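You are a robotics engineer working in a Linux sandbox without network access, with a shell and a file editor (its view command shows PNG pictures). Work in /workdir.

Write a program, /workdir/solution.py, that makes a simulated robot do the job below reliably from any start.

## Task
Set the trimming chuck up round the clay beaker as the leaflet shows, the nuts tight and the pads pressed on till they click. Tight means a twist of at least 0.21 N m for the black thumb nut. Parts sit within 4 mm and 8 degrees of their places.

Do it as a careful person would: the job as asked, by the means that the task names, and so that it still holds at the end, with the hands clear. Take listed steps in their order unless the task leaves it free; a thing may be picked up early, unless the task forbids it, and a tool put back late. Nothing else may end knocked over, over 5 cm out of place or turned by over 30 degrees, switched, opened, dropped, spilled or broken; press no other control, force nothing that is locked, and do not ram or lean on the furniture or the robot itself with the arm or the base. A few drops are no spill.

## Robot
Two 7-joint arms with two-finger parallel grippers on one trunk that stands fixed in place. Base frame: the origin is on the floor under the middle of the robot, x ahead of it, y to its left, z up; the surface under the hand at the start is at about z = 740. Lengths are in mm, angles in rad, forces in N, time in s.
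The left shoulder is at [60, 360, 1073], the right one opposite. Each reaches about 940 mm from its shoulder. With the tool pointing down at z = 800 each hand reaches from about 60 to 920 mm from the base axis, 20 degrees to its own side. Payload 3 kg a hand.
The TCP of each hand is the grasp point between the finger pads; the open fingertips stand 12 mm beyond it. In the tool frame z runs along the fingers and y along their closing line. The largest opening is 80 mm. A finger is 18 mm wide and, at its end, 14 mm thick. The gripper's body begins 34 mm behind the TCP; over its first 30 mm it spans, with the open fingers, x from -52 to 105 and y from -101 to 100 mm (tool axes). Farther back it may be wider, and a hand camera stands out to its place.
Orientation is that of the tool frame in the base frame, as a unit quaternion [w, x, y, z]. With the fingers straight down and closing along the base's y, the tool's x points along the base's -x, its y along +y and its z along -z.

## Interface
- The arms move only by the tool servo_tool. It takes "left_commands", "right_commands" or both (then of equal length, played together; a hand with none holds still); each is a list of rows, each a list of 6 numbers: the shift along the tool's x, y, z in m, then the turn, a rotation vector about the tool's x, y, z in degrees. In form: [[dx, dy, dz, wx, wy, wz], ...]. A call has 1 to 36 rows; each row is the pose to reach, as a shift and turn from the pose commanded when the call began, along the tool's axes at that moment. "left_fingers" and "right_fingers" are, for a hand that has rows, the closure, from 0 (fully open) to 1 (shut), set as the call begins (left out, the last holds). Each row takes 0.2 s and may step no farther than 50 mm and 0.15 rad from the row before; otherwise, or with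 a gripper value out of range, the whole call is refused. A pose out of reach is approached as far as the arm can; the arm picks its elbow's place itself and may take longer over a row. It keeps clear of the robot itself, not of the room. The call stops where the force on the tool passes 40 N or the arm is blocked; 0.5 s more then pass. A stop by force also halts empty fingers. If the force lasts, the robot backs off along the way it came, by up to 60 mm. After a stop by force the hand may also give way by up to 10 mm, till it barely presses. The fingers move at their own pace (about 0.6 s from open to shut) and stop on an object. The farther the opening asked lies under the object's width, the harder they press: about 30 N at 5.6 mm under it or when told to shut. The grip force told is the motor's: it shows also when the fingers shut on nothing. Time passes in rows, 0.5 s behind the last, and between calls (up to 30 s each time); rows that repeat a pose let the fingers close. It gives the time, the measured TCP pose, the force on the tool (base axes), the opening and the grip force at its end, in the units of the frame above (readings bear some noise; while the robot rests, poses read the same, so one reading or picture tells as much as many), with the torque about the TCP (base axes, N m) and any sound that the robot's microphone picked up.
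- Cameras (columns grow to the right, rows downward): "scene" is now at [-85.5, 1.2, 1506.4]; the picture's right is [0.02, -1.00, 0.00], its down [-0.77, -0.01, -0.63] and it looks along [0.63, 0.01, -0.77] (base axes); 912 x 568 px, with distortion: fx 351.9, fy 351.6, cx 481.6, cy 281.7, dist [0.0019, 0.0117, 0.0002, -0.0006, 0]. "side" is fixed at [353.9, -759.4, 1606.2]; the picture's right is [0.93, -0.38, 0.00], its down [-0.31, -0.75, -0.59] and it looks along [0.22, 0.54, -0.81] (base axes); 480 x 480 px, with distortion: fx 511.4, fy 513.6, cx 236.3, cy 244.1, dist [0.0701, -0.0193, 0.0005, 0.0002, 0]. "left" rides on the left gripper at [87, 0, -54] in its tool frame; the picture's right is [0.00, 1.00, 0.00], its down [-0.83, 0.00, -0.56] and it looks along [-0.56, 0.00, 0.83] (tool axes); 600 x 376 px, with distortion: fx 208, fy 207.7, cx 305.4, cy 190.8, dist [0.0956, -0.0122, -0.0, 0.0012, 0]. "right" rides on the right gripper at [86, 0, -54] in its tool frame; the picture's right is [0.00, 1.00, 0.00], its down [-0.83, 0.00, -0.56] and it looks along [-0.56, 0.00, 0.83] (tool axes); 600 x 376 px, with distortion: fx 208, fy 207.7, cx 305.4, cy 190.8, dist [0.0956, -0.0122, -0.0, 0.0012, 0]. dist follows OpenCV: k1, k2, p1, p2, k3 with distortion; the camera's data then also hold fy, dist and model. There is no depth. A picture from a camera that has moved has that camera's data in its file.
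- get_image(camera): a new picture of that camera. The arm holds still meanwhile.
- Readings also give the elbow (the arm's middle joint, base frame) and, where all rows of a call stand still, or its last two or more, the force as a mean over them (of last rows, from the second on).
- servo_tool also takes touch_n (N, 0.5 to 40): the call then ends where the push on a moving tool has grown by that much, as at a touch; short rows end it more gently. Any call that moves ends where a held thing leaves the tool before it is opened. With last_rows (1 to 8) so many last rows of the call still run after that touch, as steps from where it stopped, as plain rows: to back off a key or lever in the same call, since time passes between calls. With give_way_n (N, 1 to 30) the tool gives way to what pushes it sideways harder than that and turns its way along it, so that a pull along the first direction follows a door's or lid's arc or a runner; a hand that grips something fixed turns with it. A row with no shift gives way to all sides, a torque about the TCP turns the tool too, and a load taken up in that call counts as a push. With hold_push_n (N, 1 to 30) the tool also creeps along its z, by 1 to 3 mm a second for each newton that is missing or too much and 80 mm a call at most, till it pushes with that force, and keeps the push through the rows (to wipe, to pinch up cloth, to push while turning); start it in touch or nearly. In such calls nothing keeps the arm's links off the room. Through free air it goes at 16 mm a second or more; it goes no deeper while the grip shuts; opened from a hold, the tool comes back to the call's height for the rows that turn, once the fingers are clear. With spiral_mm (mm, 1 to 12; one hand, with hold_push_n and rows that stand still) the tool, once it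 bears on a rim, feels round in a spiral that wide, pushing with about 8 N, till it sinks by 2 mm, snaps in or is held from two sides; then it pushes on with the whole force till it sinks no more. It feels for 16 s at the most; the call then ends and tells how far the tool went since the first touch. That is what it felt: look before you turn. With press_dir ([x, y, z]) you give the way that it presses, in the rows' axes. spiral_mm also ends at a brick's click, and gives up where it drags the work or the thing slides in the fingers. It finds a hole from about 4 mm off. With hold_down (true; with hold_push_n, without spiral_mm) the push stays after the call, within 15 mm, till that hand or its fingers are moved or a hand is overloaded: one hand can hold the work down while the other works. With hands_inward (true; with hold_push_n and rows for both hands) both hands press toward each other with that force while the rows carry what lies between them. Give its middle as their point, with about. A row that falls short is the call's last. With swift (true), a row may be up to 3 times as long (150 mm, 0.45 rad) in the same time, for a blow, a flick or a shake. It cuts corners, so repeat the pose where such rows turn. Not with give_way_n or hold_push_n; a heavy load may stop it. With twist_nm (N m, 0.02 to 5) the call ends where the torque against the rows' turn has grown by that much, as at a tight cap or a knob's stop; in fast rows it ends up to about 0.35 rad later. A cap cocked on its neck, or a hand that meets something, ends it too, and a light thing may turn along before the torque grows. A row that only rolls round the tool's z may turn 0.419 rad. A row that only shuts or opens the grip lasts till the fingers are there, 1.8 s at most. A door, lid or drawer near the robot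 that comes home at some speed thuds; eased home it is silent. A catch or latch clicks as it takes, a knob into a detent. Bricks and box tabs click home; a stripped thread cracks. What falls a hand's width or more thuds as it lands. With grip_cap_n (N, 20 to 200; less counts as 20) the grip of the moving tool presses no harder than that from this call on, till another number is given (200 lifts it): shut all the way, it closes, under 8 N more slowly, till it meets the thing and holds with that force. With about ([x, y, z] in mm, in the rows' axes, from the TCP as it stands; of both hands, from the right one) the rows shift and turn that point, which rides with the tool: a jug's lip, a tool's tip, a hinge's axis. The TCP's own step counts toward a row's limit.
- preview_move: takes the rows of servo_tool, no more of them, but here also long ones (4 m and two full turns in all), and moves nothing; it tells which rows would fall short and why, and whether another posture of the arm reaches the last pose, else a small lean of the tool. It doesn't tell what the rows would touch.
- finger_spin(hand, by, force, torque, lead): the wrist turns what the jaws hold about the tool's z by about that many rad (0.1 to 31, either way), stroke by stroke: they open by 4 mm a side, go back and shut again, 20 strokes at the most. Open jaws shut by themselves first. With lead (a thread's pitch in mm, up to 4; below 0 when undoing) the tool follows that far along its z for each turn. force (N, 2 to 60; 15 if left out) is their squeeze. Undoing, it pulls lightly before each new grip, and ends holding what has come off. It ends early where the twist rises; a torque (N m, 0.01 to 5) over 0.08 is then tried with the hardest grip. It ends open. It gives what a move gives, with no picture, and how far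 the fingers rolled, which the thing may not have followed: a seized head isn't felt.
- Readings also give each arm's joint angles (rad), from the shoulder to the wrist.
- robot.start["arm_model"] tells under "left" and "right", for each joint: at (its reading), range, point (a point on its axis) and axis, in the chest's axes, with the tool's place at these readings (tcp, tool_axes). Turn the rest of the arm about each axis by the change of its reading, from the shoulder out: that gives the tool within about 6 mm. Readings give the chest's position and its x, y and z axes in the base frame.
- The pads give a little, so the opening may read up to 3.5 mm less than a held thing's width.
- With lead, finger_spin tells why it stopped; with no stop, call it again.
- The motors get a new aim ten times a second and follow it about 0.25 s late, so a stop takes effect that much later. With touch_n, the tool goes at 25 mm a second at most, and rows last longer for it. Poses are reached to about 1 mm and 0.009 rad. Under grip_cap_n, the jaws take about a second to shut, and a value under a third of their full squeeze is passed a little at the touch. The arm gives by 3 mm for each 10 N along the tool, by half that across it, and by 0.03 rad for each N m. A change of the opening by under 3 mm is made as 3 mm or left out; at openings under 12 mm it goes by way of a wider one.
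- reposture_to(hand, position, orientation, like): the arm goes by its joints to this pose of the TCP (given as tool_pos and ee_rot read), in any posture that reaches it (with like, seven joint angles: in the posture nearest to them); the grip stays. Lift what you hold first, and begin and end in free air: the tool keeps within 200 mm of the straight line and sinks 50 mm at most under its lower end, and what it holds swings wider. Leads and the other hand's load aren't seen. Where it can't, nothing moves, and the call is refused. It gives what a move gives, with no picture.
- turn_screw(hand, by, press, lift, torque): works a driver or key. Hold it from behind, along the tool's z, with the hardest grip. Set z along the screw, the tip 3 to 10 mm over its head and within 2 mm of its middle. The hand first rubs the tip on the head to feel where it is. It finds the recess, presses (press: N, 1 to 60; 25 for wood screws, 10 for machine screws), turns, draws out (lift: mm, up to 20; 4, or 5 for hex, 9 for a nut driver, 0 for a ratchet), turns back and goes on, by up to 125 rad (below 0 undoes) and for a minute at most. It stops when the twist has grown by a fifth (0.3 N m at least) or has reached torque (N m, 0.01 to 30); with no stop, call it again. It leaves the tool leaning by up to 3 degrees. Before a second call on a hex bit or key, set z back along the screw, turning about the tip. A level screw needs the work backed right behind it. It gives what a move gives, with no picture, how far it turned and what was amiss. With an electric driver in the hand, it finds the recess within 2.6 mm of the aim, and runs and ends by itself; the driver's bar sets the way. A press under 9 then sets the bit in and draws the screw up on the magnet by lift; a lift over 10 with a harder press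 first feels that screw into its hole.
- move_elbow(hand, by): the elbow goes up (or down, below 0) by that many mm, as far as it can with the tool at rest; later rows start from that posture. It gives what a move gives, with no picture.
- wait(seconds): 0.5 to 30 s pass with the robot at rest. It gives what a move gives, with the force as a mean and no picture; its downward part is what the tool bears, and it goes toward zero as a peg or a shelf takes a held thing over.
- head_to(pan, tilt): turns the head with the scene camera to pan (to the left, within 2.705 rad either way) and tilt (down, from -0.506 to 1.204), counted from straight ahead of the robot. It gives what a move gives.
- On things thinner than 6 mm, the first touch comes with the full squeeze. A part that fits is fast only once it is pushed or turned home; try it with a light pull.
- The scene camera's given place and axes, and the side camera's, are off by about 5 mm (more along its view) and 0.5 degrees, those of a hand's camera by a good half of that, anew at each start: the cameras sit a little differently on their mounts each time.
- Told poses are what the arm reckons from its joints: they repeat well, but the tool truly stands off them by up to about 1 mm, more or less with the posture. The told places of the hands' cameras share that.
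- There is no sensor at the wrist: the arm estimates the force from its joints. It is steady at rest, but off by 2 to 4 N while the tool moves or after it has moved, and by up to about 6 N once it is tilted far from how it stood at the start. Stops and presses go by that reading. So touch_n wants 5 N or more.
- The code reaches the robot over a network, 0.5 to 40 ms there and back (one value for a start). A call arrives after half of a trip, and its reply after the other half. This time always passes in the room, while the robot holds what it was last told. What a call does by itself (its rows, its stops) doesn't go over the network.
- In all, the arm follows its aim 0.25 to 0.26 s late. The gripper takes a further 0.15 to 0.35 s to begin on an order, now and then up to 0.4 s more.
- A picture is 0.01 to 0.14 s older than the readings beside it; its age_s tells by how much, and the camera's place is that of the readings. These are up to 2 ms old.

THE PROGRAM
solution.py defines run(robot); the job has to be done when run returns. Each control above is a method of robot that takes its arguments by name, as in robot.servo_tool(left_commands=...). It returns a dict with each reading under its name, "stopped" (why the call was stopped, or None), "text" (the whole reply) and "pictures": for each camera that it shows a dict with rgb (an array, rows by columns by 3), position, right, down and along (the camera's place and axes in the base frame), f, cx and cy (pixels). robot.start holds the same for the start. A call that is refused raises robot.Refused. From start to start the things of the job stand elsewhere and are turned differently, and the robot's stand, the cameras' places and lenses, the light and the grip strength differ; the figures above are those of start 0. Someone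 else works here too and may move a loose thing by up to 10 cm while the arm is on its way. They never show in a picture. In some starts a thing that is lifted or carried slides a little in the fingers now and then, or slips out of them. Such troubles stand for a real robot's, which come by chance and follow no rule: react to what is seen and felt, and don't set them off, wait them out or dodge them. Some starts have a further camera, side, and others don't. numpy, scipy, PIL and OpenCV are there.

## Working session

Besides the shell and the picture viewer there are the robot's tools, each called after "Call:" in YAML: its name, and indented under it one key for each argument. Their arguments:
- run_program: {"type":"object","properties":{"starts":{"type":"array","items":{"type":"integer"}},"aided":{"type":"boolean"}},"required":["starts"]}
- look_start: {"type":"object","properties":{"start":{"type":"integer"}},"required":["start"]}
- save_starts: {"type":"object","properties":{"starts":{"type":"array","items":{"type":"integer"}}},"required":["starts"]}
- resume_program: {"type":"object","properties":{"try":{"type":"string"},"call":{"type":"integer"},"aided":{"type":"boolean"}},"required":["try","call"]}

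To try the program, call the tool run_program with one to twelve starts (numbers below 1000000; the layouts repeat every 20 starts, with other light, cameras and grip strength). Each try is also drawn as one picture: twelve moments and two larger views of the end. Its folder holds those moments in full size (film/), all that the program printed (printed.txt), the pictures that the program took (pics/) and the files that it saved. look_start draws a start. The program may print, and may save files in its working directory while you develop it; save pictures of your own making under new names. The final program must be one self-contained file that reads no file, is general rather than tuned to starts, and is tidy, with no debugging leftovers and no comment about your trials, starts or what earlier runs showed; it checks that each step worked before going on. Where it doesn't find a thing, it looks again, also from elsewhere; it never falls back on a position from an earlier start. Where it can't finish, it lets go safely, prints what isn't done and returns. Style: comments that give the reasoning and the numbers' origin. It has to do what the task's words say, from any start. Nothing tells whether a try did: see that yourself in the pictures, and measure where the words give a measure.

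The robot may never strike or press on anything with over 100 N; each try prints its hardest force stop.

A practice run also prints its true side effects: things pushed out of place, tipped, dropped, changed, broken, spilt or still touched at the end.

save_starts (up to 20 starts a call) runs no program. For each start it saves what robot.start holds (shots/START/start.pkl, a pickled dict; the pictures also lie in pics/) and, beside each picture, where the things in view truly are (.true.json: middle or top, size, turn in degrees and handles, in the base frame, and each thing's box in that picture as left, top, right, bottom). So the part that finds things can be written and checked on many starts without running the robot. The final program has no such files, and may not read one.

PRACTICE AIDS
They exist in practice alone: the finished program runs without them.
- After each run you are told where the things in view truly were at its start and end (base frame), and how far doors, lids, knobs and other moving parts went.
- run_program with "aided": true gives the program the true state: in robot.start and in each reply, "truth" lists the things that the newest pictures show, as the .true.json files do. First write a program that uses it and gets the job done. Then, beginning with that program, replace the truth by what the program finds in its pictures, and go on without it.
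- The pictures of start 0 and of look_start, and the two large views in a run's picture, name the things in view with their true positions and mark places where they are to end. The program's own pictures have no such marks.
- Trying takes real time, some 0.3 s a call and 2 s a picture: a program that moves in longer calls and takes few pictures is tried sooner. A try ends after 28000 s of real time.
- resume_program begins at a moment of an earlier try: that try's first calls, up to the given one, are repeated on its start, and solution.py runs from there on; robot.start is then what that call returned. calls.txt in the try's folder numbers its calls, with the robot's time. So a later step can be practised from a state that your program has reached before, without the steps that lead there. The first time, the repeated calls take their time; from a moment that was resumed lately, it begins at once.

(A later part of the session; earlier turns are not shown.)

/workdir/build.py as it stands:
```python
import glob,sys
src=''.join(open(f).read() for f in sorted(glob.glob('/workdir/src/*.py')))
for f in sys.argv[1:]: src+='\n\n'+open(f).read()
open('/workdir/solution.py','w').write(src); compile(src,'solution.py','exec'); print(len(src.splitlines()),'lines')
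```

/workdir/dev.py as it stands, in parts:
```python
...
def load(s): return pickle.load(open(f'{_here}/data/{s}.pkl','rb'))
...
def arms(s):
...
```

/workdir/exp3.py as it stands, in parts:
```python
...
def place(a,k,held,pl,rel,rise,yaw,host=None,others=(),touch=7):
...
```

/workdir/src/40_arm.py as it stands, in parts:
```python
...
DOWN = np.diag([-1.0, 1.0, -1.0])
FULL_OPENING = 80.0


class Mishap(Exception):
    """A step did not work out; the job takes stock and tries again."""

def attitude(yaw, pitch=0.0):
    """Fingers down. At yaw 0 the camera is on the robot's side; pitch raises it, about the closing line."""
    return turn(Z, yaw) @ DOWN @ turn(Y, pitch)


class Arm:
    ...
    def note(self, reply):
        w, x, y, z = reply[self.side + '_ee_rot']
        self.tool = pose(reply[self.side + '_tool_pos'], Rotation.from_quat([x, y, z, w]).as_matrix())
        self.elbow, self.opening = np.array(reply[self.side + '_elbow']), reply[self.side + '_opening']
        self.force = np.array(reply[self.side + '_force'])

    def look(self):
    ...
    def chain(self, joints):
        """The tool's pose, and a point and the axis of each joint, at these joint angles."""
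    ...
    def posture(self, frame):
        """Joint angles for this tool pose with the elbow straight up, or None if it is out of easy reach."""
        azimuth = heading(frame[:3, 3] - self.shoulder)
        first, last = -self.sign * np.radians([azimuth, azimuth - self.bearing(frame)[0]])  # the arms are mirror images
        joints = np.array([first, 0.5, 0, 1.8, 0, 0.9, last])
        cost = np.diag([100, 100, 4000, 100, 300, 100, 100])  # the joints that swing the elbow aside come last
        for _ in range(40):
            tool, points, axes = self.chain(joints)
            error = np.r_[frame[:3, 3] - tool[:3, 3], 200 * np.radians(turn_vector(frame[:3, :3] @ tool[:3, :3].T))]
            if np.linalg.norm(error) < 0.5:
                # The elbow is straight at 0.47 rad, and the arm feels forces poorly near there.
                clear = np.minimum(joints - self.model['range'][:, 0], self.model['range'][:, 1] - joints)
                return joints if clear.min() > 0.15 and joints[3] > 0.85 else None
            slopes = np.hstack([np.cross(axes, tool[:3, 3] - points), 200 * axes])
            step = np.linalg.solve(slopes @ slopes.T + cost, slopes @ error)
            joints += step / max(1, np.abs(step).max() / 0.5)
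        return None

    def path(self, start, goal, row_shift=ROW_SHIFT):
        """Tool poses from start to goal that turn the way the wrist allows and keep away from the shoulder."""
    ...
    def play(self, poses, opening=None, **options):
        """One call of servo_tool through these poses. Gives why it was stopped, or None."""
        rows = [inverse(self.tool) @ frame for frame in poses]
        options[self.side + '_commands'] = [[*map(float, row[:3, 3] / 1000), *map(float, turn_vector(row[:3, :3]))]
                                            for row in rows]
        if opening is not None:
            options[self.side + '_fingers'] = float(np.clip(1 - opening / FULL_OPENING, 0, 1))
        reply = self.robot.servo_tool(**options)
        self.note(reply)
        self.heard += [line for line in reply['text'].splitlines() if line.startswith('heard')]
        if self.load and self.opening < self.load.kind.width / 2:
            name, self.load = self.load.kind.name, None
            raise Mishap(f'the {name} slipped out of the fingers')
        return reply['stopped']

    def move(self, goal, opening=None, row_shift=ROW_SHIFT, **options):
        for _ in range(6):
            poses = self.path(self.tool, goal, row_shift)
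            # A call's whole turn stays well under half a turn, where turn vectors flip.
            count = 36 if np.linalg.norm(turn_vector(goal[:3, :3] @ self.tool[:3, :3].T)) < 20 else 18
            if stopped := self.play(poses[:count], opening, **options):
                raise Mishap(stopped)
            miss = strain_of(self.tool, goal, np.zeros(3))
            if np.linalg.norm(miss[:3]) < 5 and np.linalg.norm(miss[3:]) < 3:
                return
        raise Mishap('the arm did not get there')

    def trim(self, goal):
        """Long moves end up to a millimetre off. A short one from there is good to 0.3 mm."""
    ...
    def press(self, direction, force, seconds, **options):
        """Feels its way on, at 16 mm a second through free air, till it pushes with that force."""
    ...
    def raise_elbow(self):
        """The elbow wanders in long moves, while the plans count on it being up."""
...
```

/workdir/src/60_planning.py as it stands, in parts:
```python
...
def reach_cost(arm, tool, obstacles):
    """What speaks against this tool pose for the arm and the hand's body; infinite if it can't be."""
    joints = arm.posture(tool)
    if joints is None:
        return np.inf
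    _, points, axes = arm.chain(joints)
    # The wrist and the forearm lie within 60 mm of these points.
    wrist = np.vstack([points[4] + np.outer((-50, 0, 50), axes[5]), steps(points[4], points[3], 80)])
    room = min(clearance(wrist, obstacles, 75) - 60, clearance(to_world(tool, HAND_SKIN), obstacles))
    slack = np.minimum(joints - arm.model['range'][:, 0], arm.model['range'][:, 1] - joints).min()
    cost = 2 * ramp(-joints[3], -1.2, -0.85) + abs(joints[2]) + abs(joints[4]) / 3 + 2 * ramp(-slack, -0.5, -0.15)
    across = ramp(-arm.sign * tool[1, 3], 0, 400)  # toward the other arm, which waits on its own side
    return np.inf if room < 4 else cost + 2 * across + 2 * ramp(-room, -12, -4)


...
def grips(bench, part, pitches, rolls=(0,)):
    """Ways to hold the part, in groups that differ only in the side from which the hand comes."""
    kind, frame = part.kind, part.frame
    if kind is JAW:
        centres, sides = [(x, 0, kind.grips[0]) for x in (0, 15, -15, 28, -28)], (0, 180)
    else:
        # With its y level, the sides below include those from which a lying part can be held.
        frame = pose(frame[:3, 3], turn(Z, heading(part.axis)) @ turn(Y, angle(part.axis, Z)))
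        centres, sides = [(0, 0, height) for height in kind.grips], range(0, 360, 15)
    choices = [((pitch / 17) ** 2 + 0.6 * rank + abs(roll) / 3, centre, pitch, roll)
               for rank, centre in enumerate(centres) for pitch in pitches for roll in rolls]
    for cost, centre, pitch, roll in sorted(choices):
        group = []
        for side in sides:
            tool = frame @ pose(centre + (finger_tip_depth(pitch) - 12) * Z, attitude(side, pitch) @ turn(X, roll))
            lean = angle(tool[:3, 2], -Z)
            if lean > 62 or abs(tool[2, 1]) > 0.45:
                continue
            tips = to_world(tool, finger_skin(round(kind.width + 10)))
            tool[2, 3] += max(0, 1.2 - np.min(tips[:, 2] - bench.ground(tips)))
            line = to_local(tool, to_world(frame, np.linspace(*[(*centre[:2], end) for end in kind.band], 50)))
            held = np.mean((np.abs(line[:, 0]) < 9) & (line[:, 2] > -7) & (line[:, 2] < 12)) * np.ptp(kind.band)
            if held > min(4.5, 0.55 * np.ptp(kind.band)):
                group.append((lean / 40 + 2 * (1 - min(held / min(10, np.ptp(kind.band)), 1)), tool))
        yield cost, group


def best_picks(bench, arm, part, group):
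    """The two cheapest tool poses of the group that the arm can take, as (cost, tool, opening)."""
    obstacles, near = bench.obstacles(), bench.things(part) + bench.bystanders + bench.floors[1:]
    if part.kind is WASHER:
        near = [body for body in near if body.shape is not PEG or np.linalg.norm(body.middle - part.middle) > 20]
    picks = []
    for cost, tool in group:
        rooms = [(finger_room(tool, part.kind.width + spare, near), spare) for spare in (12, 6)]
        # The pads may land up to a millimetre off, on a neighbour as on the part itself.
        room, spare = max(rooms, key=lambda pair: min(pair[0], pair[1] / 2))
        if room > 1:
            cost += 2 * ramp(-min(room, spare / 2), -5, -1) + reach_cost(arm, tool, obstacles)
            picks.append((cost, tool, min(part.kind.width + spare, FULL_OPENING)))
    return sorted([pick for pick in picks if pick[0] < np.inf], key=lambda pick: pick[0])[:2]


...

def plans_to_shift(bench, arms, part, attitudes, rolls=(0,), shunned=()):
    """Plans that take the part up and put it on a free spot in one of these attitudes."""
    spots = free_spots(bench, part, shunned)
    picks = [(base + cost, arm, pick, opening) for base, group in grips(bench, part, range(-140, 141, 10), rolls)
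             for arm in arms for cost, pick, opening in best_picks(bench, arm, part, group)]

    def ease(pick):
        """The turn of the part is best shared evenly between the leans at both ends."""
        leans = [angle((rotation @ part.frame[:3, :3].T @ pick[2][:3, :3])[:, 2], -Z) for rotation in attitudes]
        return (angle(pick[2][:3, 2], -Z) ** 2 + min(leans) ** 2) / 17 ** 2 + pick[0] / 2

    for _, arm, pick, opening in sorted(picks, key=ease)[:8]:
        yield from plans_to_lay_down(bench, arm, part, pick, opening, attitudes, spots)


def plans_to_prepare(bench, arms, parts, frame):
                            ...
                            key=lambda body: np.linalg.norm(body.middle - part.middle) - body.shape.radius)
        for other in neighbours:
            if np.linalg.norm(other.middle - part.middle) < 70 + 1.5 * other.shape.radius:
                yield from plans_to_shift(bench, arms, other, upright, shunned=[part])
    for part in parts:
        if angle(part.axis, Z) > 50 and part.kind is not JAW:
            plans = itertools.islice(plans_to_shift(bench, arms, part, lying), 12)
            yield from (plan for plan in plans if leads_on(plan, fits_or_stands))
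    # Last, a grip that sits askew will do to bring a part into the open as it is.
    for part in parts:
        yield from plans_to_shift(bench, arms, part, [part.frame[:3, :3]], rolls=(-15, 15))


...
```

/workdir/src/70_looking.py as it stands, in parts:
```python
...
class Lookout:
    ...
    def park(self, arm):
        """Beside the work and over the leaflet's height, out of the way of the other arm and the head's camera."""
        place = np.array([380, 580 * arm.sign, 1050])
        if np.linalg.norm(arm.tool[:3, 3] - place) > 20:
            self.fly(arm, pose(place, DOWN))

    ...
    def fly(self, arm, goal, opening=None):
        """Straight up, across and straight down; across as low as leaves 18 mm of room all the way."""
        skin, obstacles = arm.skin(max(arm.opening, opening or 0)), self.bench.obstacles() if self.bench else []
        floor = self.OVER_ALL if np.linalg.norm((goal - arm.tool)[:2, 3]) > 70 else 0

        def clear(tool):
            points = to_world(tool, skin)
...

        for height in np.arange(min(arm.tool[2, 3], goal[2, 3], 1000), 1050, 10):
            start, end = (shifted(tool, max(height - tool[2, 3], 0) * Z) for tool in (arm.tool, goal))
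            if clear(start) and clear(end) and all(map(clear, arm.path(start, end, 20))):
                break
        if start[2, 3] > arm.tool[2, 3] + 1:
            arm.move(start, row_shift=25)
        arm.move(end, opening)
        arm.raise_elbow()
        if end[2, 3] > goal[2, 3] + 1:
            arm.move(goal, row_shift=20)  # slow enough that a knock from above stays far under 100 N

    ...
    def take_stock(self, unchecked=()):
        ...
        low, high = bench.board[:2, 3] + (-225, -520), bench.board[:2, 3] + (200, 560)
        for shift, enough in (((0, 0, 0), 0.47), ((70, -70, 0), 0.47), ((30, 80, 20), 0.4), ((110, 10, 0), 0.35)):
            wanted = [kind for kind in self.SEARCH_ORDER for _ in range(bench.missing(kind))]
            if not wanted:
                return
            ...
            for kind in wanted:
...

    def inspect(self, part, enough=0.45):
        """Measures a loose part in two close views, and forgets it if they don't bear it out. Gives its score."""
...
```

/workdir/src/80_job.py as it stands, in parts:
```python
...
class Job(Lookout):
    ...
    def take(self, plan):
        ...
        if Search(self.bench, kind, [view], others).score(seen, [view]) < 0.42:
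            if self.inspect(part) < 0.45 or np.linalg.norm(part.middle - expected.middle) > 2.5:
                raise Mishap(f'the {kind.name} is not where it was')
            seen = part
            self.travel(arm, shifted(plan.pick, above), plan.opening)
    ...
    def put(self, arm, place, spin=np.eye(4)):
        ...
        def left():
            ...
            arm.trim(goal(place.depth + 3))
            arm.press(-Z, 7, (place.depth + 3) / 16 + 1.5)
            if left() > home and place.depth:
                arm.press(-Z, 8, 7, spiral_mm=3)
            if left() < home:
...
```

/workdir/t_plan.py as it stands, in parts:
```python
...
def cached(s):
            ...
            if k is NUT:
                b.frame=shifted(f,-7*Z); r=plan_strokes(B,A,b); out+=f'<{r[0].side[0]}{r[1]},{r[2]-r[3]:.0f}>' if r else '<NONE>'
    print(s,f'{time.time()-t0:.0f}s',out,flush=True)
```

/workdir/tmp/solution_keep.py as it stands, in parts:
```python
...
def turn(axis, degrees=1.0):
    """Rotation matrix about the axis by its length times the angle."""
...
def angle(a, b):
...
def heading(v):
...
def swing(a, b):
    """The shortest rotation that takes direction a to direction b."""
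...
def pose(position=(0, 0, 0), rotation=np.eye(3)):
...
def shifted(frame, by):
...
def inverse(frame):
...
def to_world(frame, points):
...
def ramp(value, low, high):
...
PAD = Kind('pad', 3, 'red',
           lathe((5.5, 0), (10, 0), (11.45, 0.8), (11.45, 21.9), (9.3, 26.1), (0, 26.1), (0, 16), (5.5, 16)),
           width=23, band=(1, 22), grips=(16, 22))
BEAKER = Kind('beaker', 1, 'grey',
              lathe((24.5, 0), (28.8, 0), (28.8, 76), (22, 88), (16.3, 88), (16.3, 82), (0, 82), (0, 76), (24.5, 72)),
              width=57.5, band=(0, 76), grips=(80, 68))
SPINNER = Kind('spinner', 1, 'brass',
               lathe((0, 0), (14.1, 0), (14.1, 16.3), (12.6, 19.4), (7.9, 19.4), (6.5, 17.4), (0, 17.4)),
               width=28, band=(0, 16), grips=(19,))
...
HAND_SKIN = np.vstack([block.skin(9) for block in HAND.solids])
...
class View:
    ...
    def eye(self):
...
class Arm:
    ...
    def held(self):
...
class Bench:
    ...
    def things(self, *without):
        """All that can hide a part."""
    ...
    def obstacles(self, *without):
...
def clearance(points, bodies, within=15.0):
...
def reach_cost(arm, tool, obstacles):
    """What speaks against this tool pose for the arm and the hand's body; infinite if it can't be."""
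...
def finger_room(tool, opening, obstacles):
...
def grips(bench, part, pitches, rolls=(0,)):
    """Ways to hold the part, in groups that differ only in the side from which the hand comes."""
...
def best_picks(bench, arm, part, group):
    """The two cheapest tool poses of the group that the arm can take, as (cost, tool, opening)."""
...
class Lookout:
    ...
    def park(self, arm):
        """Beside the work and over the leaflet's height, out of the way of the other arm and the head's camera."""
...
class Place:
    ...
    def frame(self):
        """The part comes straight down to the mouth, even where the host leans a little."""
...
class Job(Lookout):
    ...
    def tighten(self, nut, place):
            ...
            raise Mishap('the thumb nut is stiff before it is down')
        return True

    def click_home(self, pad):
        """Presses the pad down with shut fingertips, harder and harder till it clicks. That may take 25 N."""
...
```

```bash
cd /workdir && export OMP_NUM_THREADS=1 OPENBLAS_NUM_THREADS=1 && python - <<'E'
import re
def sub(f,a,b):
    s=open(f).read(); assert s.count(a)==1,(f,a,s.count(a)); open(f,'w').write(s.replace(a,b))
f='src/40_arm.py'
sub(f,"""        self.force = np.array(reply[self.side + '_force'])
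""","""        self.joints = np.array(reply[self.side + '_joint angles'])
""")
sub(f,"""                # The elbow is straight at 0.47 rad, and the arm feels forces poorly near there.
                clear = np.minimum(joints - self.model['range'][:, 0], self.model['range'][:, 1] - joints)
                return joints if clear.min() > 0.15 and joints[3] > 0.85 else None
""","""                # The arm feels forces poorly near a straight elbow (0.47 rad), and a straight wrist (0) may flip over.
                clear = np.minimum(joints - self.model['range'][:, 0], self.model['range'][:, 1] - joints)
                return joints if clear.min() > 0.15 and joints[3] > 0.85 and joints[5] > 0.18 else None
""")
sub(f,"""        if self.load and self.opening < self.load.kind.width / 2:
""","""        if self.load and 'left the tool' in (reply['stopped'] or ''):
            self.note(self.robot.wait(seconds=1.5))  # if so, the fingers shut meanwhile
        if self.load and self.opening < self.load.kind.width / 2:
""")
sub(f,"""        for _ in range(6):
            poses = self.path(self.tool, goal, row_shift)
""","""        \"\"\"Gives whether the arm got there.\"\"\"
        for _ in range(6):
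            poses = self.path(self.tool, goal, row_shift)
""")
sub(f,"""                return
        raise Mishap('the arm did not get there')
""","""                return True
        return False
""")
s=open(f).read()
s+='''
    def unwind(self, goal):
        """Goes by the joints to the usual posture over the goal. The tool may sink 50 mm on that way, so it starts high."""
        here, raised = self.tool @ inverse(self.chain(self.joints)[0]), []
        for lift in np.arange(0, 0.6, 0.03):  # by the shoulder alone, which a wrist at its limits can't hinder
            raised.append(here @ self.chain(self.joints - lift * np.eye(7)[1])[0])
            if raised[-1][2, 3] > HIGH:
                break
        self.play(raised)
        goal = shifted(goal, max(HIGH - goal[2, 3], 0) * Z)
        x, y, z, w = Rotation.from_matrix(goal[:3, :3]).as_quat()
        like = {} if (joints := self.posture(goal)) is None else {'like': joints.tolist()}
        self.note(self.robot.reposture_to(hand=self.side, position=goal[:3, 3].tolist(), orientation=[w, x, y, z], **like))
'''
s=s.replace("FULL_OPENING = 80.0\n","FULL_OPENING = 80.0\nHIGH = 1050.0  # over the leaflet, the tallest thing on the bench\n")
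open(f,'w').write(s)
f='src/60_planning.py'
sub(f,"""    cost = 2 * ramp(-joints[3], -1.2, -0.85) + abs(joints[2]) + abs(joints[4]) / 3 + 2 * ramp(-slack, -0.5, -0.15)
""","""    straight = ramp(-joints[3], -1.2, -0.85) + ramp(-joints[5], -0.4, -0.18)
    cost = 2 * straight + abs(joints[2]) + abs(joints[4]) / 3 + 2 * ramp(-slack, -0.5, -0.15)
""")
E
grep -n "\.move(\|\.force" src/*.py; sed -i 's/plan_strokes(B,A,b)/plan_strokes(B,A,b,b.frame[:3,3])/' t_plan.py; nproc; ls data/bench*.pkl | wc -l; (seq 0 19 | xargs -P 10 -n 1 python t_plan.py > tmp/plan.txt 2>&1; sort -n tmp/plan.txt | sed -E 's/ (cor|con|was|pos|spi):[lr0-9,]+( |$)/ /g; s/ (cor|con|was|pos|spi):[lr0-9,]+( |$)/ /g' | cut -c1-420)
```

```text
src/70_looking.py:44:            arm.move(start, row_shift=25)
src/70_looking.py:45:        arm.move(end, opening)
src/70_looking.py:48:            arm.move(goal, row_shift=20)  # slow enough that a knock from above stays far under 100 N
src/80_job.py:194:                arm.move(goal(place.depth + 4), row_shift=6)
src/80_job.py:277:        arm.move(grip_at(first), row_shift=5, touch_n=9)
src/80_job.py:316:            arm.move(shifted(tool, 4 * Z), row_shift=6)
1
20
Still running in the background as job /tmp/bash_jobs.1000/a11ef3964fde (pid 4350).
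```

```bash
cd /workdir && python - <<'E'
def sub(f,a,b):
    s=open(f).read(); assert s.count(a)==1,(f,a,s.count(a)); open(f,'w').write(s.replace(a,b))
f='src/40_arm.py'
sub(f,'''        """Gives whether the arm got there."""
''','')
sub(f,"""                return True
        return False
""","""                return
        raise Stuck('the arm did not get there')
""")
sub(f,'''def attitude(''','''class Stuck(Mishap):
    """The arm has run into the limits of its joints."""


def attitude(''')
f='src/70_looking.py'
sub(f,"place = np.array([380, 580 * arm.sign, 1050])","place = np.array([380, 580 * arm.sign, HIGH])")
sub(f,'''        """Straight up, across and straight down; across as low as leaves 18 mm of room all the way."""
''','''        """Straight up, across and straight down; across as low as leaves 18 mm of room and a bent wrist all the way."""
''')
sub(f,"""        for height in np.arange(min(arm.tool[2, 3], goal[2, 3], 1000), 1050, 10):
            start, end = (shifted(tool, max(height - tool[2, 3], 0) * Z) for tool in (arm.tool, goal))
            if clear(start) and clear(end) and all(map(clear, arm.path(start, end, 20))):
                break
        if start[2, 3] > arm.tool[2, 3] + 1:
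            arm.move(start, row_shift=25)
        arm.move(end, opening)
        arm.raise_elbow()
""","""        for height in np.arange(min(arm.tool[2, 3], goal[2, 3], 1000), HIGH, 10):
            start, end = (shifted(tool, max(height - tool[2, 3], 0) * Z) for tool in (arm.tool, goal))
            way = arm.path(start, end, 20)
            if clear(start) and clear(end) and all(map(clear, way)) and all(map(arm.wrist_is_bent, way[::3])):
                break
        try:
            if start[2, 3] > arm.tool[2, 3] + 1:
                arm.move(start, row_shift=25)
            arm.move(end, opening)
            arm.raise_elbow()
            flipped = arm.joints[5] < 0
        except Stuck:
            flipped = True
        if flipped:
            arm.unwind(end)
            arm.move(end, opening, row_shift=20)
""")
sub(f,"((0, 0, 0), 0.47), ((70, -70, 0), 0.47), ((30, 80, 20), 0.4), ((110, 10, 0), 0.35)","((0, 0, 0), 0.43), ((70, -70, 0), 0.43), ((30, 80, 20), 0.39), ((110, 10, 0), 0.35)")
sub(f,"def inspect(self, part, enough=0.45)","def inspect(self, part, enough=0.4)")
f='src/80_job.py'
sub(f,"""            if self.inspect(part) < 0.45 or np.linalg.norm(part.middle - expected.middle) > 2.5:
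""","""            self.inspect(part)
            if part not in self.bench.loose or np.linalg.norm(part.middle - expected.middle) > 2.5:
""")
sub(f,"""            arm.press(-Z, 7, (place.depth + 3) / 16 + 1.5)
            if left() > home and place.depth:
""","""            before = np.inf
            while before - 2 > left() > 1:  # the pace of a press varies, so it goes on while it makes way
                before = left()
                arm.press(-Z, 7, before / 10 + 1.5)
            if left() > home and place.depth:
""")
E
sed -n '/def posture/,/return None$/p' src/40_arm.py
```

```text
    def posture(self, frame):
        """Joint angles for this tool pose with the elbow straight up, or None if it is out of easy reach."""
        azimuth = heading(frame[:3, 3] - self.shoulder)
        first, last = -self.sign * np.radians([azimuth, azimuth - self.bearing(frame)[0]])  # the arms are mirror images
        joints = np.array([first, 0.5, 0, 1.8, 0, 0.9, last])
        cost = np.diag([100, 100, 4000, 100, 300, 100, 100])  # the joints that swing the elbow aside come last
        for _ in range(40):
            tool, points, axes = self.chain(joints)
            error = np.r_[frame[:3, 3] - tool[:3, 3], 200 * np.radians(turn_vector(frame[:3, :3] @ tool[:3, :3].T))]
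            if np.linalg.norm(error) < 0.5:
                # The arm feels forces poorly near a straight elbow (0.47 rad), and a straight wrist (0) may flip over.
                clear = np.minimum(joints - self.model['range'][:, 0], self.model['range'][:, 1] - joints)
                return joints if clear.min() > 0.15 and joints[3] > 0.85 and joints[5] > 0.18 else None
            slopes = np.hstack([np.cross(axes, tool[:3, 3] - points), 200 * axes])
            step = np.linalg.solve(slopes @ slopes.T + cost, slopes @ error)
            joints += step / max(1, np.abs(step).max() / 0.5)
        return None
```

```bash
cd /workdir && cat /tmp/bash_jobs.1000/a11ef3964fde/stdout | tail -22; python - <<'E'
def sub(f,a,b):
    s=open(f).read(); assert s.count(a)==1,(f,a,s.count(a)); open(f,'w').write(s.replace(a,b))
f='src/70_looking.py'
sub(f,"""            way = arm.path(start, end, 20)
            if clear(start) and clear(end) and all(map(clear, way)) and all(map(arm.wrist_is_bent, way[::3])):
""","""            way = [start, *arm.path(start, end, 20)]
            if clear(end) and all(map(clear, way)) and all(arm.posture(tool) is not None for tool in way[::3]):
""")
sub(f,"18 mm of room and a bent wrist all the way","18 mm of room and an easy posture all the way")
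E
```

```text
20
0 252s  mat:r3, jaw:r2(b5,l5),l1(b5,l5),l1(b5,l5), was:r1,r2(b5,l5),r2, nut:r2(b5,l5),<r0,160>r2(b10,l10),<l0,160>r3(b15,l15),<r0,160> pad:r1,l2,r10(b45,l45), bea:l8(b30,l59), spi:r2(b5,l5),
1 693s  mat:l3, con:l2(b5,l5), jaw:l2(b10,l10),l2(b5,l16),l3(b5,l5), was:r5(b20,l20),r2(b5,l5),r1, nut:l4(b10,l10),<l-15,90>r2(b5,l24),<l0,160>r4(b15,l44),<r0,160> pos:r2(b5,l5),r1,r0, pad:l2(b5,l5),r1,r1, bea:l1, 
2 223s  mat:l3(b10,l10), con:l2(b5,l5), jaw:l1,l1(b5,l5),l2(b5,l5), was:r1,l2(b5,l5),r1, nut:r1,<l0,160>r2,<l0,160>r2(b5,l5),<r0,160> pad:r0,l2,r2(b10,l10), bea:l2(b10,l10), spi:l2(b5,l5),
3 391s  mat:r3(b5,l16), con:l4(b15,l15), jaw:l2,l1,l4, was:r3(b10,l10),r2(b5,l5),r1, nut:l2,<l0,160>r2,<l0,160>r2(b5,l5),<r0,160> pad:r1,r1(b5,l5),l1, bea:l2(b5,l5), spi:l2(b5,l5),
4 233s  mat:l3(b5,l5), jaw:l1(b5,l5),l1,l4(b5,l5), nut:r1,<r0,160>r2(b5,l18),<l0,160>r2(b5,l5),<r0,160> pad:r1(b5,l5),r2(b10,l10),r2(b10,l10), bea:l2(b5,l5), 
5 449s  mat:r4(b5,l5), jaw:l1,l1,l3(b5,l5), was:r1(b5,l5),r2(b5,l5),r2(b5,l5), nut:r2(b5,l19),<r0,160>l2,<l0,160>l3,<r0,160> pad:r1,l2(b5,l5),r4(b15,l15), bea:l3(b10,l10), spi:r2(b5,l5),
6 683s  mat:l3, con:l2(b5,l5), jaw:l5(b10,l10),l1,l3(b5,l5), was:r4(b15,l15),r2,r1, nut:r4(b15,l15),<r-15,90>r2,<l0,160>[nut r1(b70,l20) to [-153. -160.  -14.] t90][nut r2(b60,l30) to [-145. -160.  -29.] t0]r2,<r0,160> pad:r2,r1,r1(b5,l5), bea:l2, 
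7 442s  mat:r4(b5,l5), con:l3(b5,l5), jaw:r5(b15,l15),l1,[jaw l1(b10,l10) to [-145.  200.  -29.] t0]r4(b5,l5), was:r2(b10,l10),r1,r1, nut:r3(b10,l10),<r-15,150>r1,<l0,160>r2(b5,l5),<r0,160> pad:r1,r1,r10(b45,l44), bea:l12(b30,l59), 
8 313s  mat:l3, con:l2(b5,l5), jaw:l1,l1,l3(b10,l10), nut:l2,<l0,160>r2(b5,l5),<l0,160>r2(b5,l5),<r0,160> pad:r1,l1,r10(b45,l45), bea:l8(b30,l59), spi:l2(b5,l5),
9 312s  mat:r3(b5,l18), con:l3(b5,l5), jaw:l1,l2(b5,l5),l4(b10,l10), was:r1(b5,l5),l2(b5,l5),r1(b5,l5), nut:l2,<l0,160>l2,<l0,160>r4(b10,l47),<r0,160> pad:r1,l2,l2, bea:r3, spi:l2(b5,l5),
10 393s  mat:r3(b10,l17), con:l2(b5,l5), jaw:l1,l1(b5,l5),l1(b5,l5), was:r3(b10,l10),r2,r1, nut:l2(b5,l5),<l0,160>r2,<l0,160>r2(b5,l5),<r0,160> pad:r1,r1,r1(b5,l5), bea:l7(b30,l58), spi:l2(b5,l5),
11 350s  mat:l3(b10,l10), con:l2(b5,l5), jaw:l1(b5,l5),l1,l3, nut:l2,<l0,160>r2,<l0,160>r2(b5,l5),<r0,160> pad:r1,r1,r1(b5,l5), bea:l2(b5,l5), spi:l2(b5,l5),
12 399s  mat:r3, con:l1(b0,l20), jaw:l3(b10,l19),l2(b5,l5),l3(b5,l5), was:r1(b5,l5),r2(b5,l5),r2(b5,l5), nut:r2(b10,l10),<r0,160>r2(b10,l10),<l0,160>r3(b15,l15),<r0,160> pad:l2,l2,FAIL, bea:l2(b10,l10), spi:r2(b5,l5),
12 pad [ 121.91 -266.47  -15.97] [-0.  0.  1.]
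13 237s  mat:l3(b5,l18), jaw:l1(b5,l5),l1,l11(b30,l30), nut:r0,<r0,160>r2(b5,l5),<l0,160>r2(b10,l10),<r0,160> pad:r1,r1(b5,l5),r2(b10,l10), bea:l8(b30,l59), 
14 240s  mat:l3(b5,l5), con:l2(b10,l10), jaw:l1,l1,l2(b5,l5), nut:l2,<l0,160>r2(b5,l5),<l0,160>r2(b5,l5),<r0,160> pad:r1(b5,l5),r2,r1(b5,l5), bea:l1, spi:l2(b5,l5),
15 275s  mat:r3, con:l2(b5,l5), jaw:l1(b5,l5),l3(b10,l18),r3(b5,l5), nut:r1,<r0,160>r2(b5,l5),<l0,160>r3(b15,l15),<r0,160> pad:r1,r1(b5,l5),r3(b5,l5), bea:l2(b5,l5), spi:r2(b5,l5),
16 267s  mat:r3(b10,l19), con:r2(b5,l5), jaw:l1(b5,l5),l1,l3(b10,l10), was:r1,r2(b5,l5),r2, nut:r0,<r0,160>r1(b0,l19),<l0,160>r2(b5,l5),<r0,160> pad:r1(b10,l10),r3(b15,l15),r3(b15,l15), bea:l2(b10,l10), spi:r2(b5,l5),
17 301s  mat:r3(b15,l17), jaw:r4(b5,l21),l1(b5,l17),l2(b5,l5), was:r4(b15,l15),r2,r1, nut:r4(b15,l39),<r-15,90>r2,<l0,160>[nut l4(b60,l34) to [-145.  -80.  -29.] t0]r1,<r0,160> pad:r2,r1,r1, bea:l2, 
18 184s  mat:l3(b5,l5), con:l2(b0,l20), jaw:l1(b5,l5),l1,l1(b5,l14), nut:l2,<l0,160>r2,<l0,160>l3,<r0,160> pad:r1(b5,l5),l2,r3, bea:l2, 
19 218s  mat:l3(b5,l5), jaw:l2(b5,l5),l2(b5,l14),l8(b20,l20), was:l2(b5,l5),r2,r4(b10,l10), nut:l2,<l0,160>r1,<l0,160>r2(b5,l5),<r0,160> pos:r1(b5,l5),r1,r1, pad:l1,r1,r1, bea:l1, 
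```

```bash
cd /workdir && grep "> take .* pad\|lay_down" runs/015_start12/log.txt | cut -c1-200; export OMP_NUM_THREADS=1 OPENBLAS_NUM_THREADS=1; cat > tmp/p12.py <<'E'
import sys; sys.path.insert(0,'/workdir')
from t_plan import *
V=loadv=None
B=cached(12); A=arms(12); P=B.plate.frame
print(P[:3,3],[b.frame[:3,3] for b in B.bystanders],[heading(b.frame[:3,0]) for b in B.bystanders])
pad=min((b for b in B.loose if b.kind is PAD),key=lambda b:np.linalg.norm(b.middle-P[:3,3]-(122,-266,-16)))
B.loose=[b for b in B.loose if b.kind in (BEAKER,SPINNER) or b is pad]
print(pad.middle,pad.axis)
for base,group in grips(B,pad,range(-60,61,5),(0,-15,15)):
    for a in A:
        for c,t,o in best_picks(B,a,pad,group)[:1]: print(a.side,round(base,1),round(c,1),t[:3,2],t[:3,1],o,a.posture(t))
E
python tmp/p12.py | head -20
```

```text
 912  > take left pad at [ 365.8 -150.9  765.1] cost 1.7 lean 0 b 0 open 35 to [558.6 -24.4 837.2]
 947  > take right pad at [ 637.5 -291.1  765.1] cost 2.3 lean 0 b 0 open 35 to [494.1 -60.5 837.5]
 980  > take left pad at [ 340.6 -272.2  765.1] cost 2.2 lean 0 b 0 open 35 to [495.3  12.2 836.9]
[514.86 -24.93 781.01] [array([0., 0., 0.]), array([ 722.52, -315.93,  740.  ])] [np.float64(0.0), np.float64(6.34019174590991)]
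[ 636.77 -291.39  765.04] [-0.  0.  1.]
```

```bash
cd /workdir && export OMP_NUM_THREADS=1 OPENBLAS_NUM_THREADS=1; cat >> tmp/p12.py <<'E'
base,group=next(grips(B,pad,[0]))
ob=B.obstacles(); near=B.things(pad)+B.bystanders+B.floors[1:]
for c,t in group:
    a=A[1]; j=a.posture(t)
    print(round(heading(-t[:3,0])),[round(finger_room(t,23+s,near),1) for s in (12,6)],round(clearance(to_world(t,HAND_SKIN),ob),1),round(reach_cost(a,t,ob),1),j)
E
python tmp/p12.py | head -30; awk '{n=substr($0,1,4)+0; if (n>=947 && n<=962) print}' runs/015_start12/log.txt | cut -c1-150
```

```text
[514.86 -24.93 781.01] [array([0., 0., 0.]), array([ 722.52, -315.93,  740.  ])] [np.float64(0.0), np.float64(6.34019174590991)]
[ 636.77 -291.39  765.04] [-0.  0.  1.]
157 [np.float64(-9.1), np.float64(-7.9)] 15.0 0.0 [ 0.12  0.62  0.    2.07  0.    0.46 -2.61]
172 [np.float64(-1.8), np.float64(-1.4)] 15.0 0.0 [ 0.12  0.62  0.    2.07  0.    0.46 -2.88]
-173 [np.float64(-0.8), np.float64(-0.4)] 15.0 0.0 [ 0.12  0.62  0.    2.07  0.    0.46 -3.14]
-158 [np.float64(-8.2), np.float64(-7.1)] 15.0 1.4 [ 0.12  0.62  0.    2.07  0.    0.46 -3.4 ]
-143 [np.float64(-10.4), np.float64(-10.4)] 15.0 inf None
-128 [np.float64(-10.4), np.float64(-10.4)] 15.0 inf None
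-113 [np.float64(-10.4), np.float64(-10.4)] 15.0 inf None
-98 [np.float64(-10.4), np.float64(-10.4)] 12.9 1.5 [0.12 0.62 0.   2.07 0.   0.46 1.84]
-83 [np.float64(-10.4), np.float64(-10.4)] 15.0 0.0 [0.12 0.62 0.   2.07 0.   0.46 1.58]
-68 [np.float64(-10.4), np.float64(-10.4)] 12.9 0.0 [0.12 0.62 0.   2.07 0.   0.46 1.31]
-53 [np.float64(-10.4), np.float64(-10.4)] 15.0 0.0 [0.12 0.62 0.   2.07 0.   0.46 1.05]
-38 [np.float64(-10.4), np.float64(-10.4)] 15.0 0.0 [0.12 0.62 0.   2.07 0.   0.46 0.79]
-23 [np.float64(-9.1), np.float64(-7.9)] 15.0 0.0 [0.12 0.62 0.   2.07 0.   0.46 0.53]
-8 [np.float64(-1.8), np.float64(-1.4)] 15.0 0.0 [0.12 0.62 0.   2.07 0.   0.46 0.27]
7 [np.float64(-0.8), np.float64(-0.4)] 15.0 0.0 [0.12 0.61 0.   2.07 0.   0.46 0.  ]
22 [np.float64(-8.2), np.float64(-7.1)] 15.0 0.0 [ 0.12  0.61  0.    2.07  0.    0.46 -0.26]
37 [np.float64(-10.4), np.float64(-10.4)] 15.0 0.0 [ 0.12  0.61  0.    2.07  0.    0.46 -0.52]
52 [np.float64(-10.4), np.float64(-10.4)] 15.0 0.0 [ 0.12  0.61  0.    2.07  0.    0.46 -0.78]
67 [np.float64(-10.4), np.float64(-10.4)] 15.0 0.0 [ 0.12  0.61  0.    2.07  0.    0.46 -1.04]
82 [np.float64(-10.4), np.float64(-10.4)] 12.9 0.0 [ 0.12  0.61  0.    2.07  0.    0.46 -1.3 ]
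97 [np.float64(-10.4), np.float64(-10.4)] 15.0 0.0 [ 0.12  0.61  0.    2.07  0.    0.46 -1.57]
112 [np.float64(-10.4), np.float64(-10.4)] 12.9 0.0 [ 0.12  0.61  0.    2.07  0.    0.46 -1.83]
127 [np.float64(-10.4), np.float64(-10.4)] 15.0 0.0 [ 0.12  0.62  0.    2.07  0.    0.46 -2.09]
142 [np.float64(-10.4), np.float64(-10.4)] 15.0 0.0 [ 0.12  0.62  0.    2.07  0.    0.46 -2.35]
 947  . servo l 2 t1583 [560.2 -25.  899.8] F [-0.2  0.4 -1.6] Tz-0.25 w0.0 y30.02  
 947  = True
 947 > move_toward pad@[494.1 -60.5 837.5]
 947  > take right pad at [ 637.5 -291.1  765.1] cost 2.3 lean 0 b 0 open 35 to [494.1 -60.5 837.5]
 948   . servo l 17 t1592 [ 378.9  580.1 1049.2] F [-1.  -1.7 -1.5] Tz-0.04 w0.0 y0.23  
 949   . servo r 18 t1597 [ 581.3 -353.6  910. ] F [ 1.3 -2.6 -3. ] Tz0.10 w34.9 y-216.00 {'right_fingers': 0.56} 
 950   . servo r 5 t1598 [ 637.9 -292.1  873.2] F [ 2.9 -1.1 -2.2] Tz0.03 w34.9 y-176.91 {'right_fingers': 0.56} 
 951   . servo r 4 t1600 [ 638.1 -290.3  801.6] F [ 2.5 -0.6 -1.5] Tz0.07 w34.9 y-176.56  
 952   . servo r 2 t1600 [ 638.  -290.4  801.7] F [ 2.4 -0.6 -1.6] Tz0.07 w34.9 y-176.56  
 953   . pic 127 right
 953   last look 0.72 pad[ 636.9 -290.9  765.1] t0
 954   . servo r 2 t1601 [ 637.5 -291.5  796.9] F [ 2.3 -2.5 -0.9] Tz0.09 w34.9 y-176.56  
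 955   . servo r 6 t1603 [ 636.7 -290.8  767.7] F [ 1.2 -2.3 -1.5] Tz0.04 w34.9 y-176.22 {'touch_n': 9} 
 956   . servo r 2 t1604 [ 636.7 -290.4  767.7] F [ 3.7 -1.4  0.3] Tz0.14 w34.9 y-176.21  
 957   . servo r 1 t1605 [ 636.8 -290.4  768.1] F [ 3.5 -2.   1.4] Tz0.15 w20.5 y-176.33 {'grip_cap_n': 200, 'right_fingers': 1.0} 
 958   . servo r 5 t1607 [ 636.5 -290.4  793.9] F [ 2.2 -1.7 -2.5] Tz0.05 w20.5 y-176.33  
 958  > put right pad@[494.1 -60.5 837.5] 
 959   . servo r 5 t1608 [ 635.7 -290.7  893.8] F [ 1.8 -1.8 -1.8] Tz0.09 w20.5 y-176.21  
 960   . servo r 7 t1610 [495.1 -60.3 894.2] F [ 2.1 -2.6 -1.2] Tz-0.09 w20.5 y-176.45  
 961   . servo r 1 t1611 [494.1 -60.1 884.4] F [ 2.1 -0.6  0.3] Tz0.24 w20.5 y-176.45  
 962   . servo r 1 t1612 [494.2 -60.2 884.4] F [ 2.2 -0.7  0.3] Tz0.24 w20.5 y-176.45  
```

```bash
cd /workdir && export OMP_NUM_THREADS=1 OPENBLAS_NUM_THREADS=1; python - <<'E'
def sub(f,a,b):
    s=open(f).read(); assert s.count(a)==1,(f,a,s.count(a)); open(f,'w').write(s.replace(a,b))
f='src/60_planning.py'
sub(f,"""        # With its y level, the sides below include those from which a lying part can be held.
        frame = pose(frame[:3, 3], turn(Z, heading(part.axis)) @ turn(Y, angle(part.axis, Z)))
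""","""        # The sides include those from which a lying part can be held, or one that stands close by the rack.
        tilt = angle(part.axis, Z)
        frame = pose(frame[:3, 3], swing(Z, part.axis) @ turn(Z, heading(part.axis if tilt > 5 else bench.board[:3, 0])))
""")
sub(f,"def best_picks(bench, arm, part, group):","def best_picks(bench, arm, part, group, least_room=1.0):")
sub(f,"""        if room > 1:
            cost += 2""","""        if room > least_room:
            cost += 2""")
sub(f,"def plans_to_shift(bench, arms, part, attitudes, rolls=(0,), shunned=()):","def plans_to_shift(bench, arms, part, attitudes, rolls=(0,), shunned=(), least_room=1.0):")
sub(f,"for arm in arms for cost, pick, opening in best_picks(bench, arm, part, group)]","for arm in arms for cost, pick, opening in best_picks(bench, arm, part, group, least_room)]")
sub(f,"""    # Last, a grip that sits askew will do to bring a part into the open as it is.
    for part in parts:
        yield from plans_to_shift(bench, arms, part, [part.frame[:3, :3]], rolls=(-15, 15))
""","""    # Last, a grip that sits askew or brushes a neighbour will do to bring a part into the open as it is.
    for (rolls, least_room), part in itertools.product((((-15, 15), 1.0), ((0,), -1.5)), parts):
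        yield from plans_to_shift(bench, arms, part, [part.frame[:3, :3]], rolls, least_room=least_room)
""")
E
python tmp/p12.py | head -5 | cut -c1-150; cat > tmp/e5.py <<'E'


def run(robot):
    import pickle
    st=pickle.load(open('/workdir/shots/6/start.pkl','rb')); now=robot.start; robot.start=st
    job=Job(robot)
    for a in job.arms: a.note(now)
    a=job.arms[1]; print(a.tool[:3,3],a.joints)
    f=a.play
    def play(*x,**k):
        r=f(*x,**k); print('play',a.tool[:3,3].round(),a.joints,r); return r
    a.play=play
    job.park(a); print('parked',a.tool[:3,3],a.joints)
E
python build.py tmp/e5.py
```

```text
[514.86 -24.93 781.01] [array([0., 0., 0.]), array([ 722.52, -315.93,  740.  ])] [np.float64(0.0), np.float64(6.34019174590991)]
[ 636.77 -291.39  765.04] [-0.  0.  1.]
right 0.0 1.5 [ 0. -0. -1.] [ 0. -1.  0.] 29 [ 0.12  0.62  0.    2.07  0.    0.46 -3.02]
right 0.1 1.8 [-0.09 -0.   -1.  ] [ 0. -1.  0.] 29 [ 0.12  0.63  0.    2.    0.02  0.59 -3.04]
right 0.1 1.8 [-0.09 -0.   -1.  ] [-0.  1. -0.] 29 [0.12 0.63 0.   2.   0.02 0.59 0.1 ]
1804 lines
```

Call:
resume_program:
  try: "015_start6"
  call: 786
  aided: true

```text
start 6: the program ran to its end; ended at 1251 s after 9 calls; force stops 0; side effects: none; picture: runs/017_start6/film.png
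truly, at the start (base frame, mm): chuck plate middle [715.0, -25.0, 789.0], turned -90.0 degrees; chuck jaw middle [802.0, 147.0, 761.0], turned -159.0 degrees; nylon washer middle [730.0, -195.0, 766.0], turned -90.0 degrees; steel chuck post middle [805.0, -215.0, 787.0], turned -90.0 degrees; chuck jaw middle [711.0, 260.0, 761.0], turned -170.0 degrees; nylon washer middle [730.0, -245.0, 766.0], turned -90.0 degrees; steel chuck post middle [805.0, -270.0, 787.0], turned -90.0 degrees; chuck jaw middle [781.0, 313.0, 761.0], turned 171.0 degrees; nylon washer middle [730.0, -295.0, 766.0], turned -90.0 degrees; steel chuck post middle [805.0, -325.0, 787.0], turned -90.0 degrees; cork mat middle [610.0, 186.0, 758.0], turned 101.0 degrees; wooden centring cone middle [563.0, 336.0, 771.0], turned -97.0 degrees; upturned clay beaker middle [658.0, 382.0, 784.0], turned -107.0 degrees; brass trimming spinner middle [570.0, 60.0, 762.0], turned -90.0 degrees; black thumb nut middle [557.0, -125.0, 760.0], turned 56.0 degrees; rubber pad middle [564.0, -29.0, 765.0], turned 180.0 degrees
truly, at the end (base frame, mm): chuck plate middle [714.0, -26.0, 789.0], turned -91.0 degrees; chuck jaw middle [679.0, 38.0, 791.0], turned 119.0 degrees; nylon washer middle [668.0, 57.0, 802.0], turned -91.0 degrees; steel chuck post middle [805.0, -215.0, 787.0], turned -90.0 degrees; chuck jaw middle [786.0, -26.0, 791.0], turned -1.0 degrees; nylon washer middle [666.0, -106.0, 802.0], turned -46.0 degrees; steel chuck post middle [805.0, -270.0, 787.0], turned -90.0 degrees; chuck jaw middle [678.0, -88.0, 791.0], turned -121.0 degrees; nylon washer middle [809.0, -26.0, 802.0], turned -113.0 degrees; steel chuck post middle [805.0, -325.0, 787.0], turned -90.0 degrees;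 cork mat middle [715.0, -26.0, 788.0], turned 107.0 degrees; wooden centring cone middle [714.0, -25.0, 813.0], turned -98.0 degrees; upturned clay beaker middle [658.0, 382.0, 784.0], turned -107.0 degrees; brass trimming spinner middle [570.0, 60.0, 762.0], turned -90.0 degrees; black thumb nut middle [808.0, -27.0, 812.0], turned 38.0 degrees; rubber pad middle [564.0, -29.0, 765.0], turned 180.0 degrees
[666.6  55.2 877.8] [ 0.712  0.953  0.089  1.161  2.32  -0.545 -2.012]
play [665.  55. 936.] [ 0.853  0.892 -0.234  1.091  2.862 -0.567 -2.412] None
play [665.  54. 943.] [ 0.846  0.881 -0.223  1.089  2.857 -0.578 -2.416] None
play [664.  54. 949.] [ 0.85   0.862 -0.223  1.11   2.848 -0.569 -2.417] None
play [664.  52. 953.] [ 0.846  0.855 -0.218  1.112  2.845 -0.574 -2.421] None
play [664.  52. 956.] [ 0.845  0.85  -0.215  1.11   2.843 -0.579 -2.421] None
play [664.  53. 959.] [ 0.843  0.846 -0.213  1.108  2.841 -0.585 -2.423] None
play [ 669.   59. 1067.] [ 0.824  0.679 -0.166  1.134  2.773 -0.574 -2.372] None
play [ 380. -581. 1050.] [-0.593 -0.464 -0.009  2.597 -0.007  1.011 -0.599] None
parked [ 379.8 -580.8 1050.5] [-0.593 -0.464 -0.009  2.597 -0.007  1.011 -0.599]
```

```bash
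cd /workdir && python build.py dbg.py
```

```text
1875 lines
```

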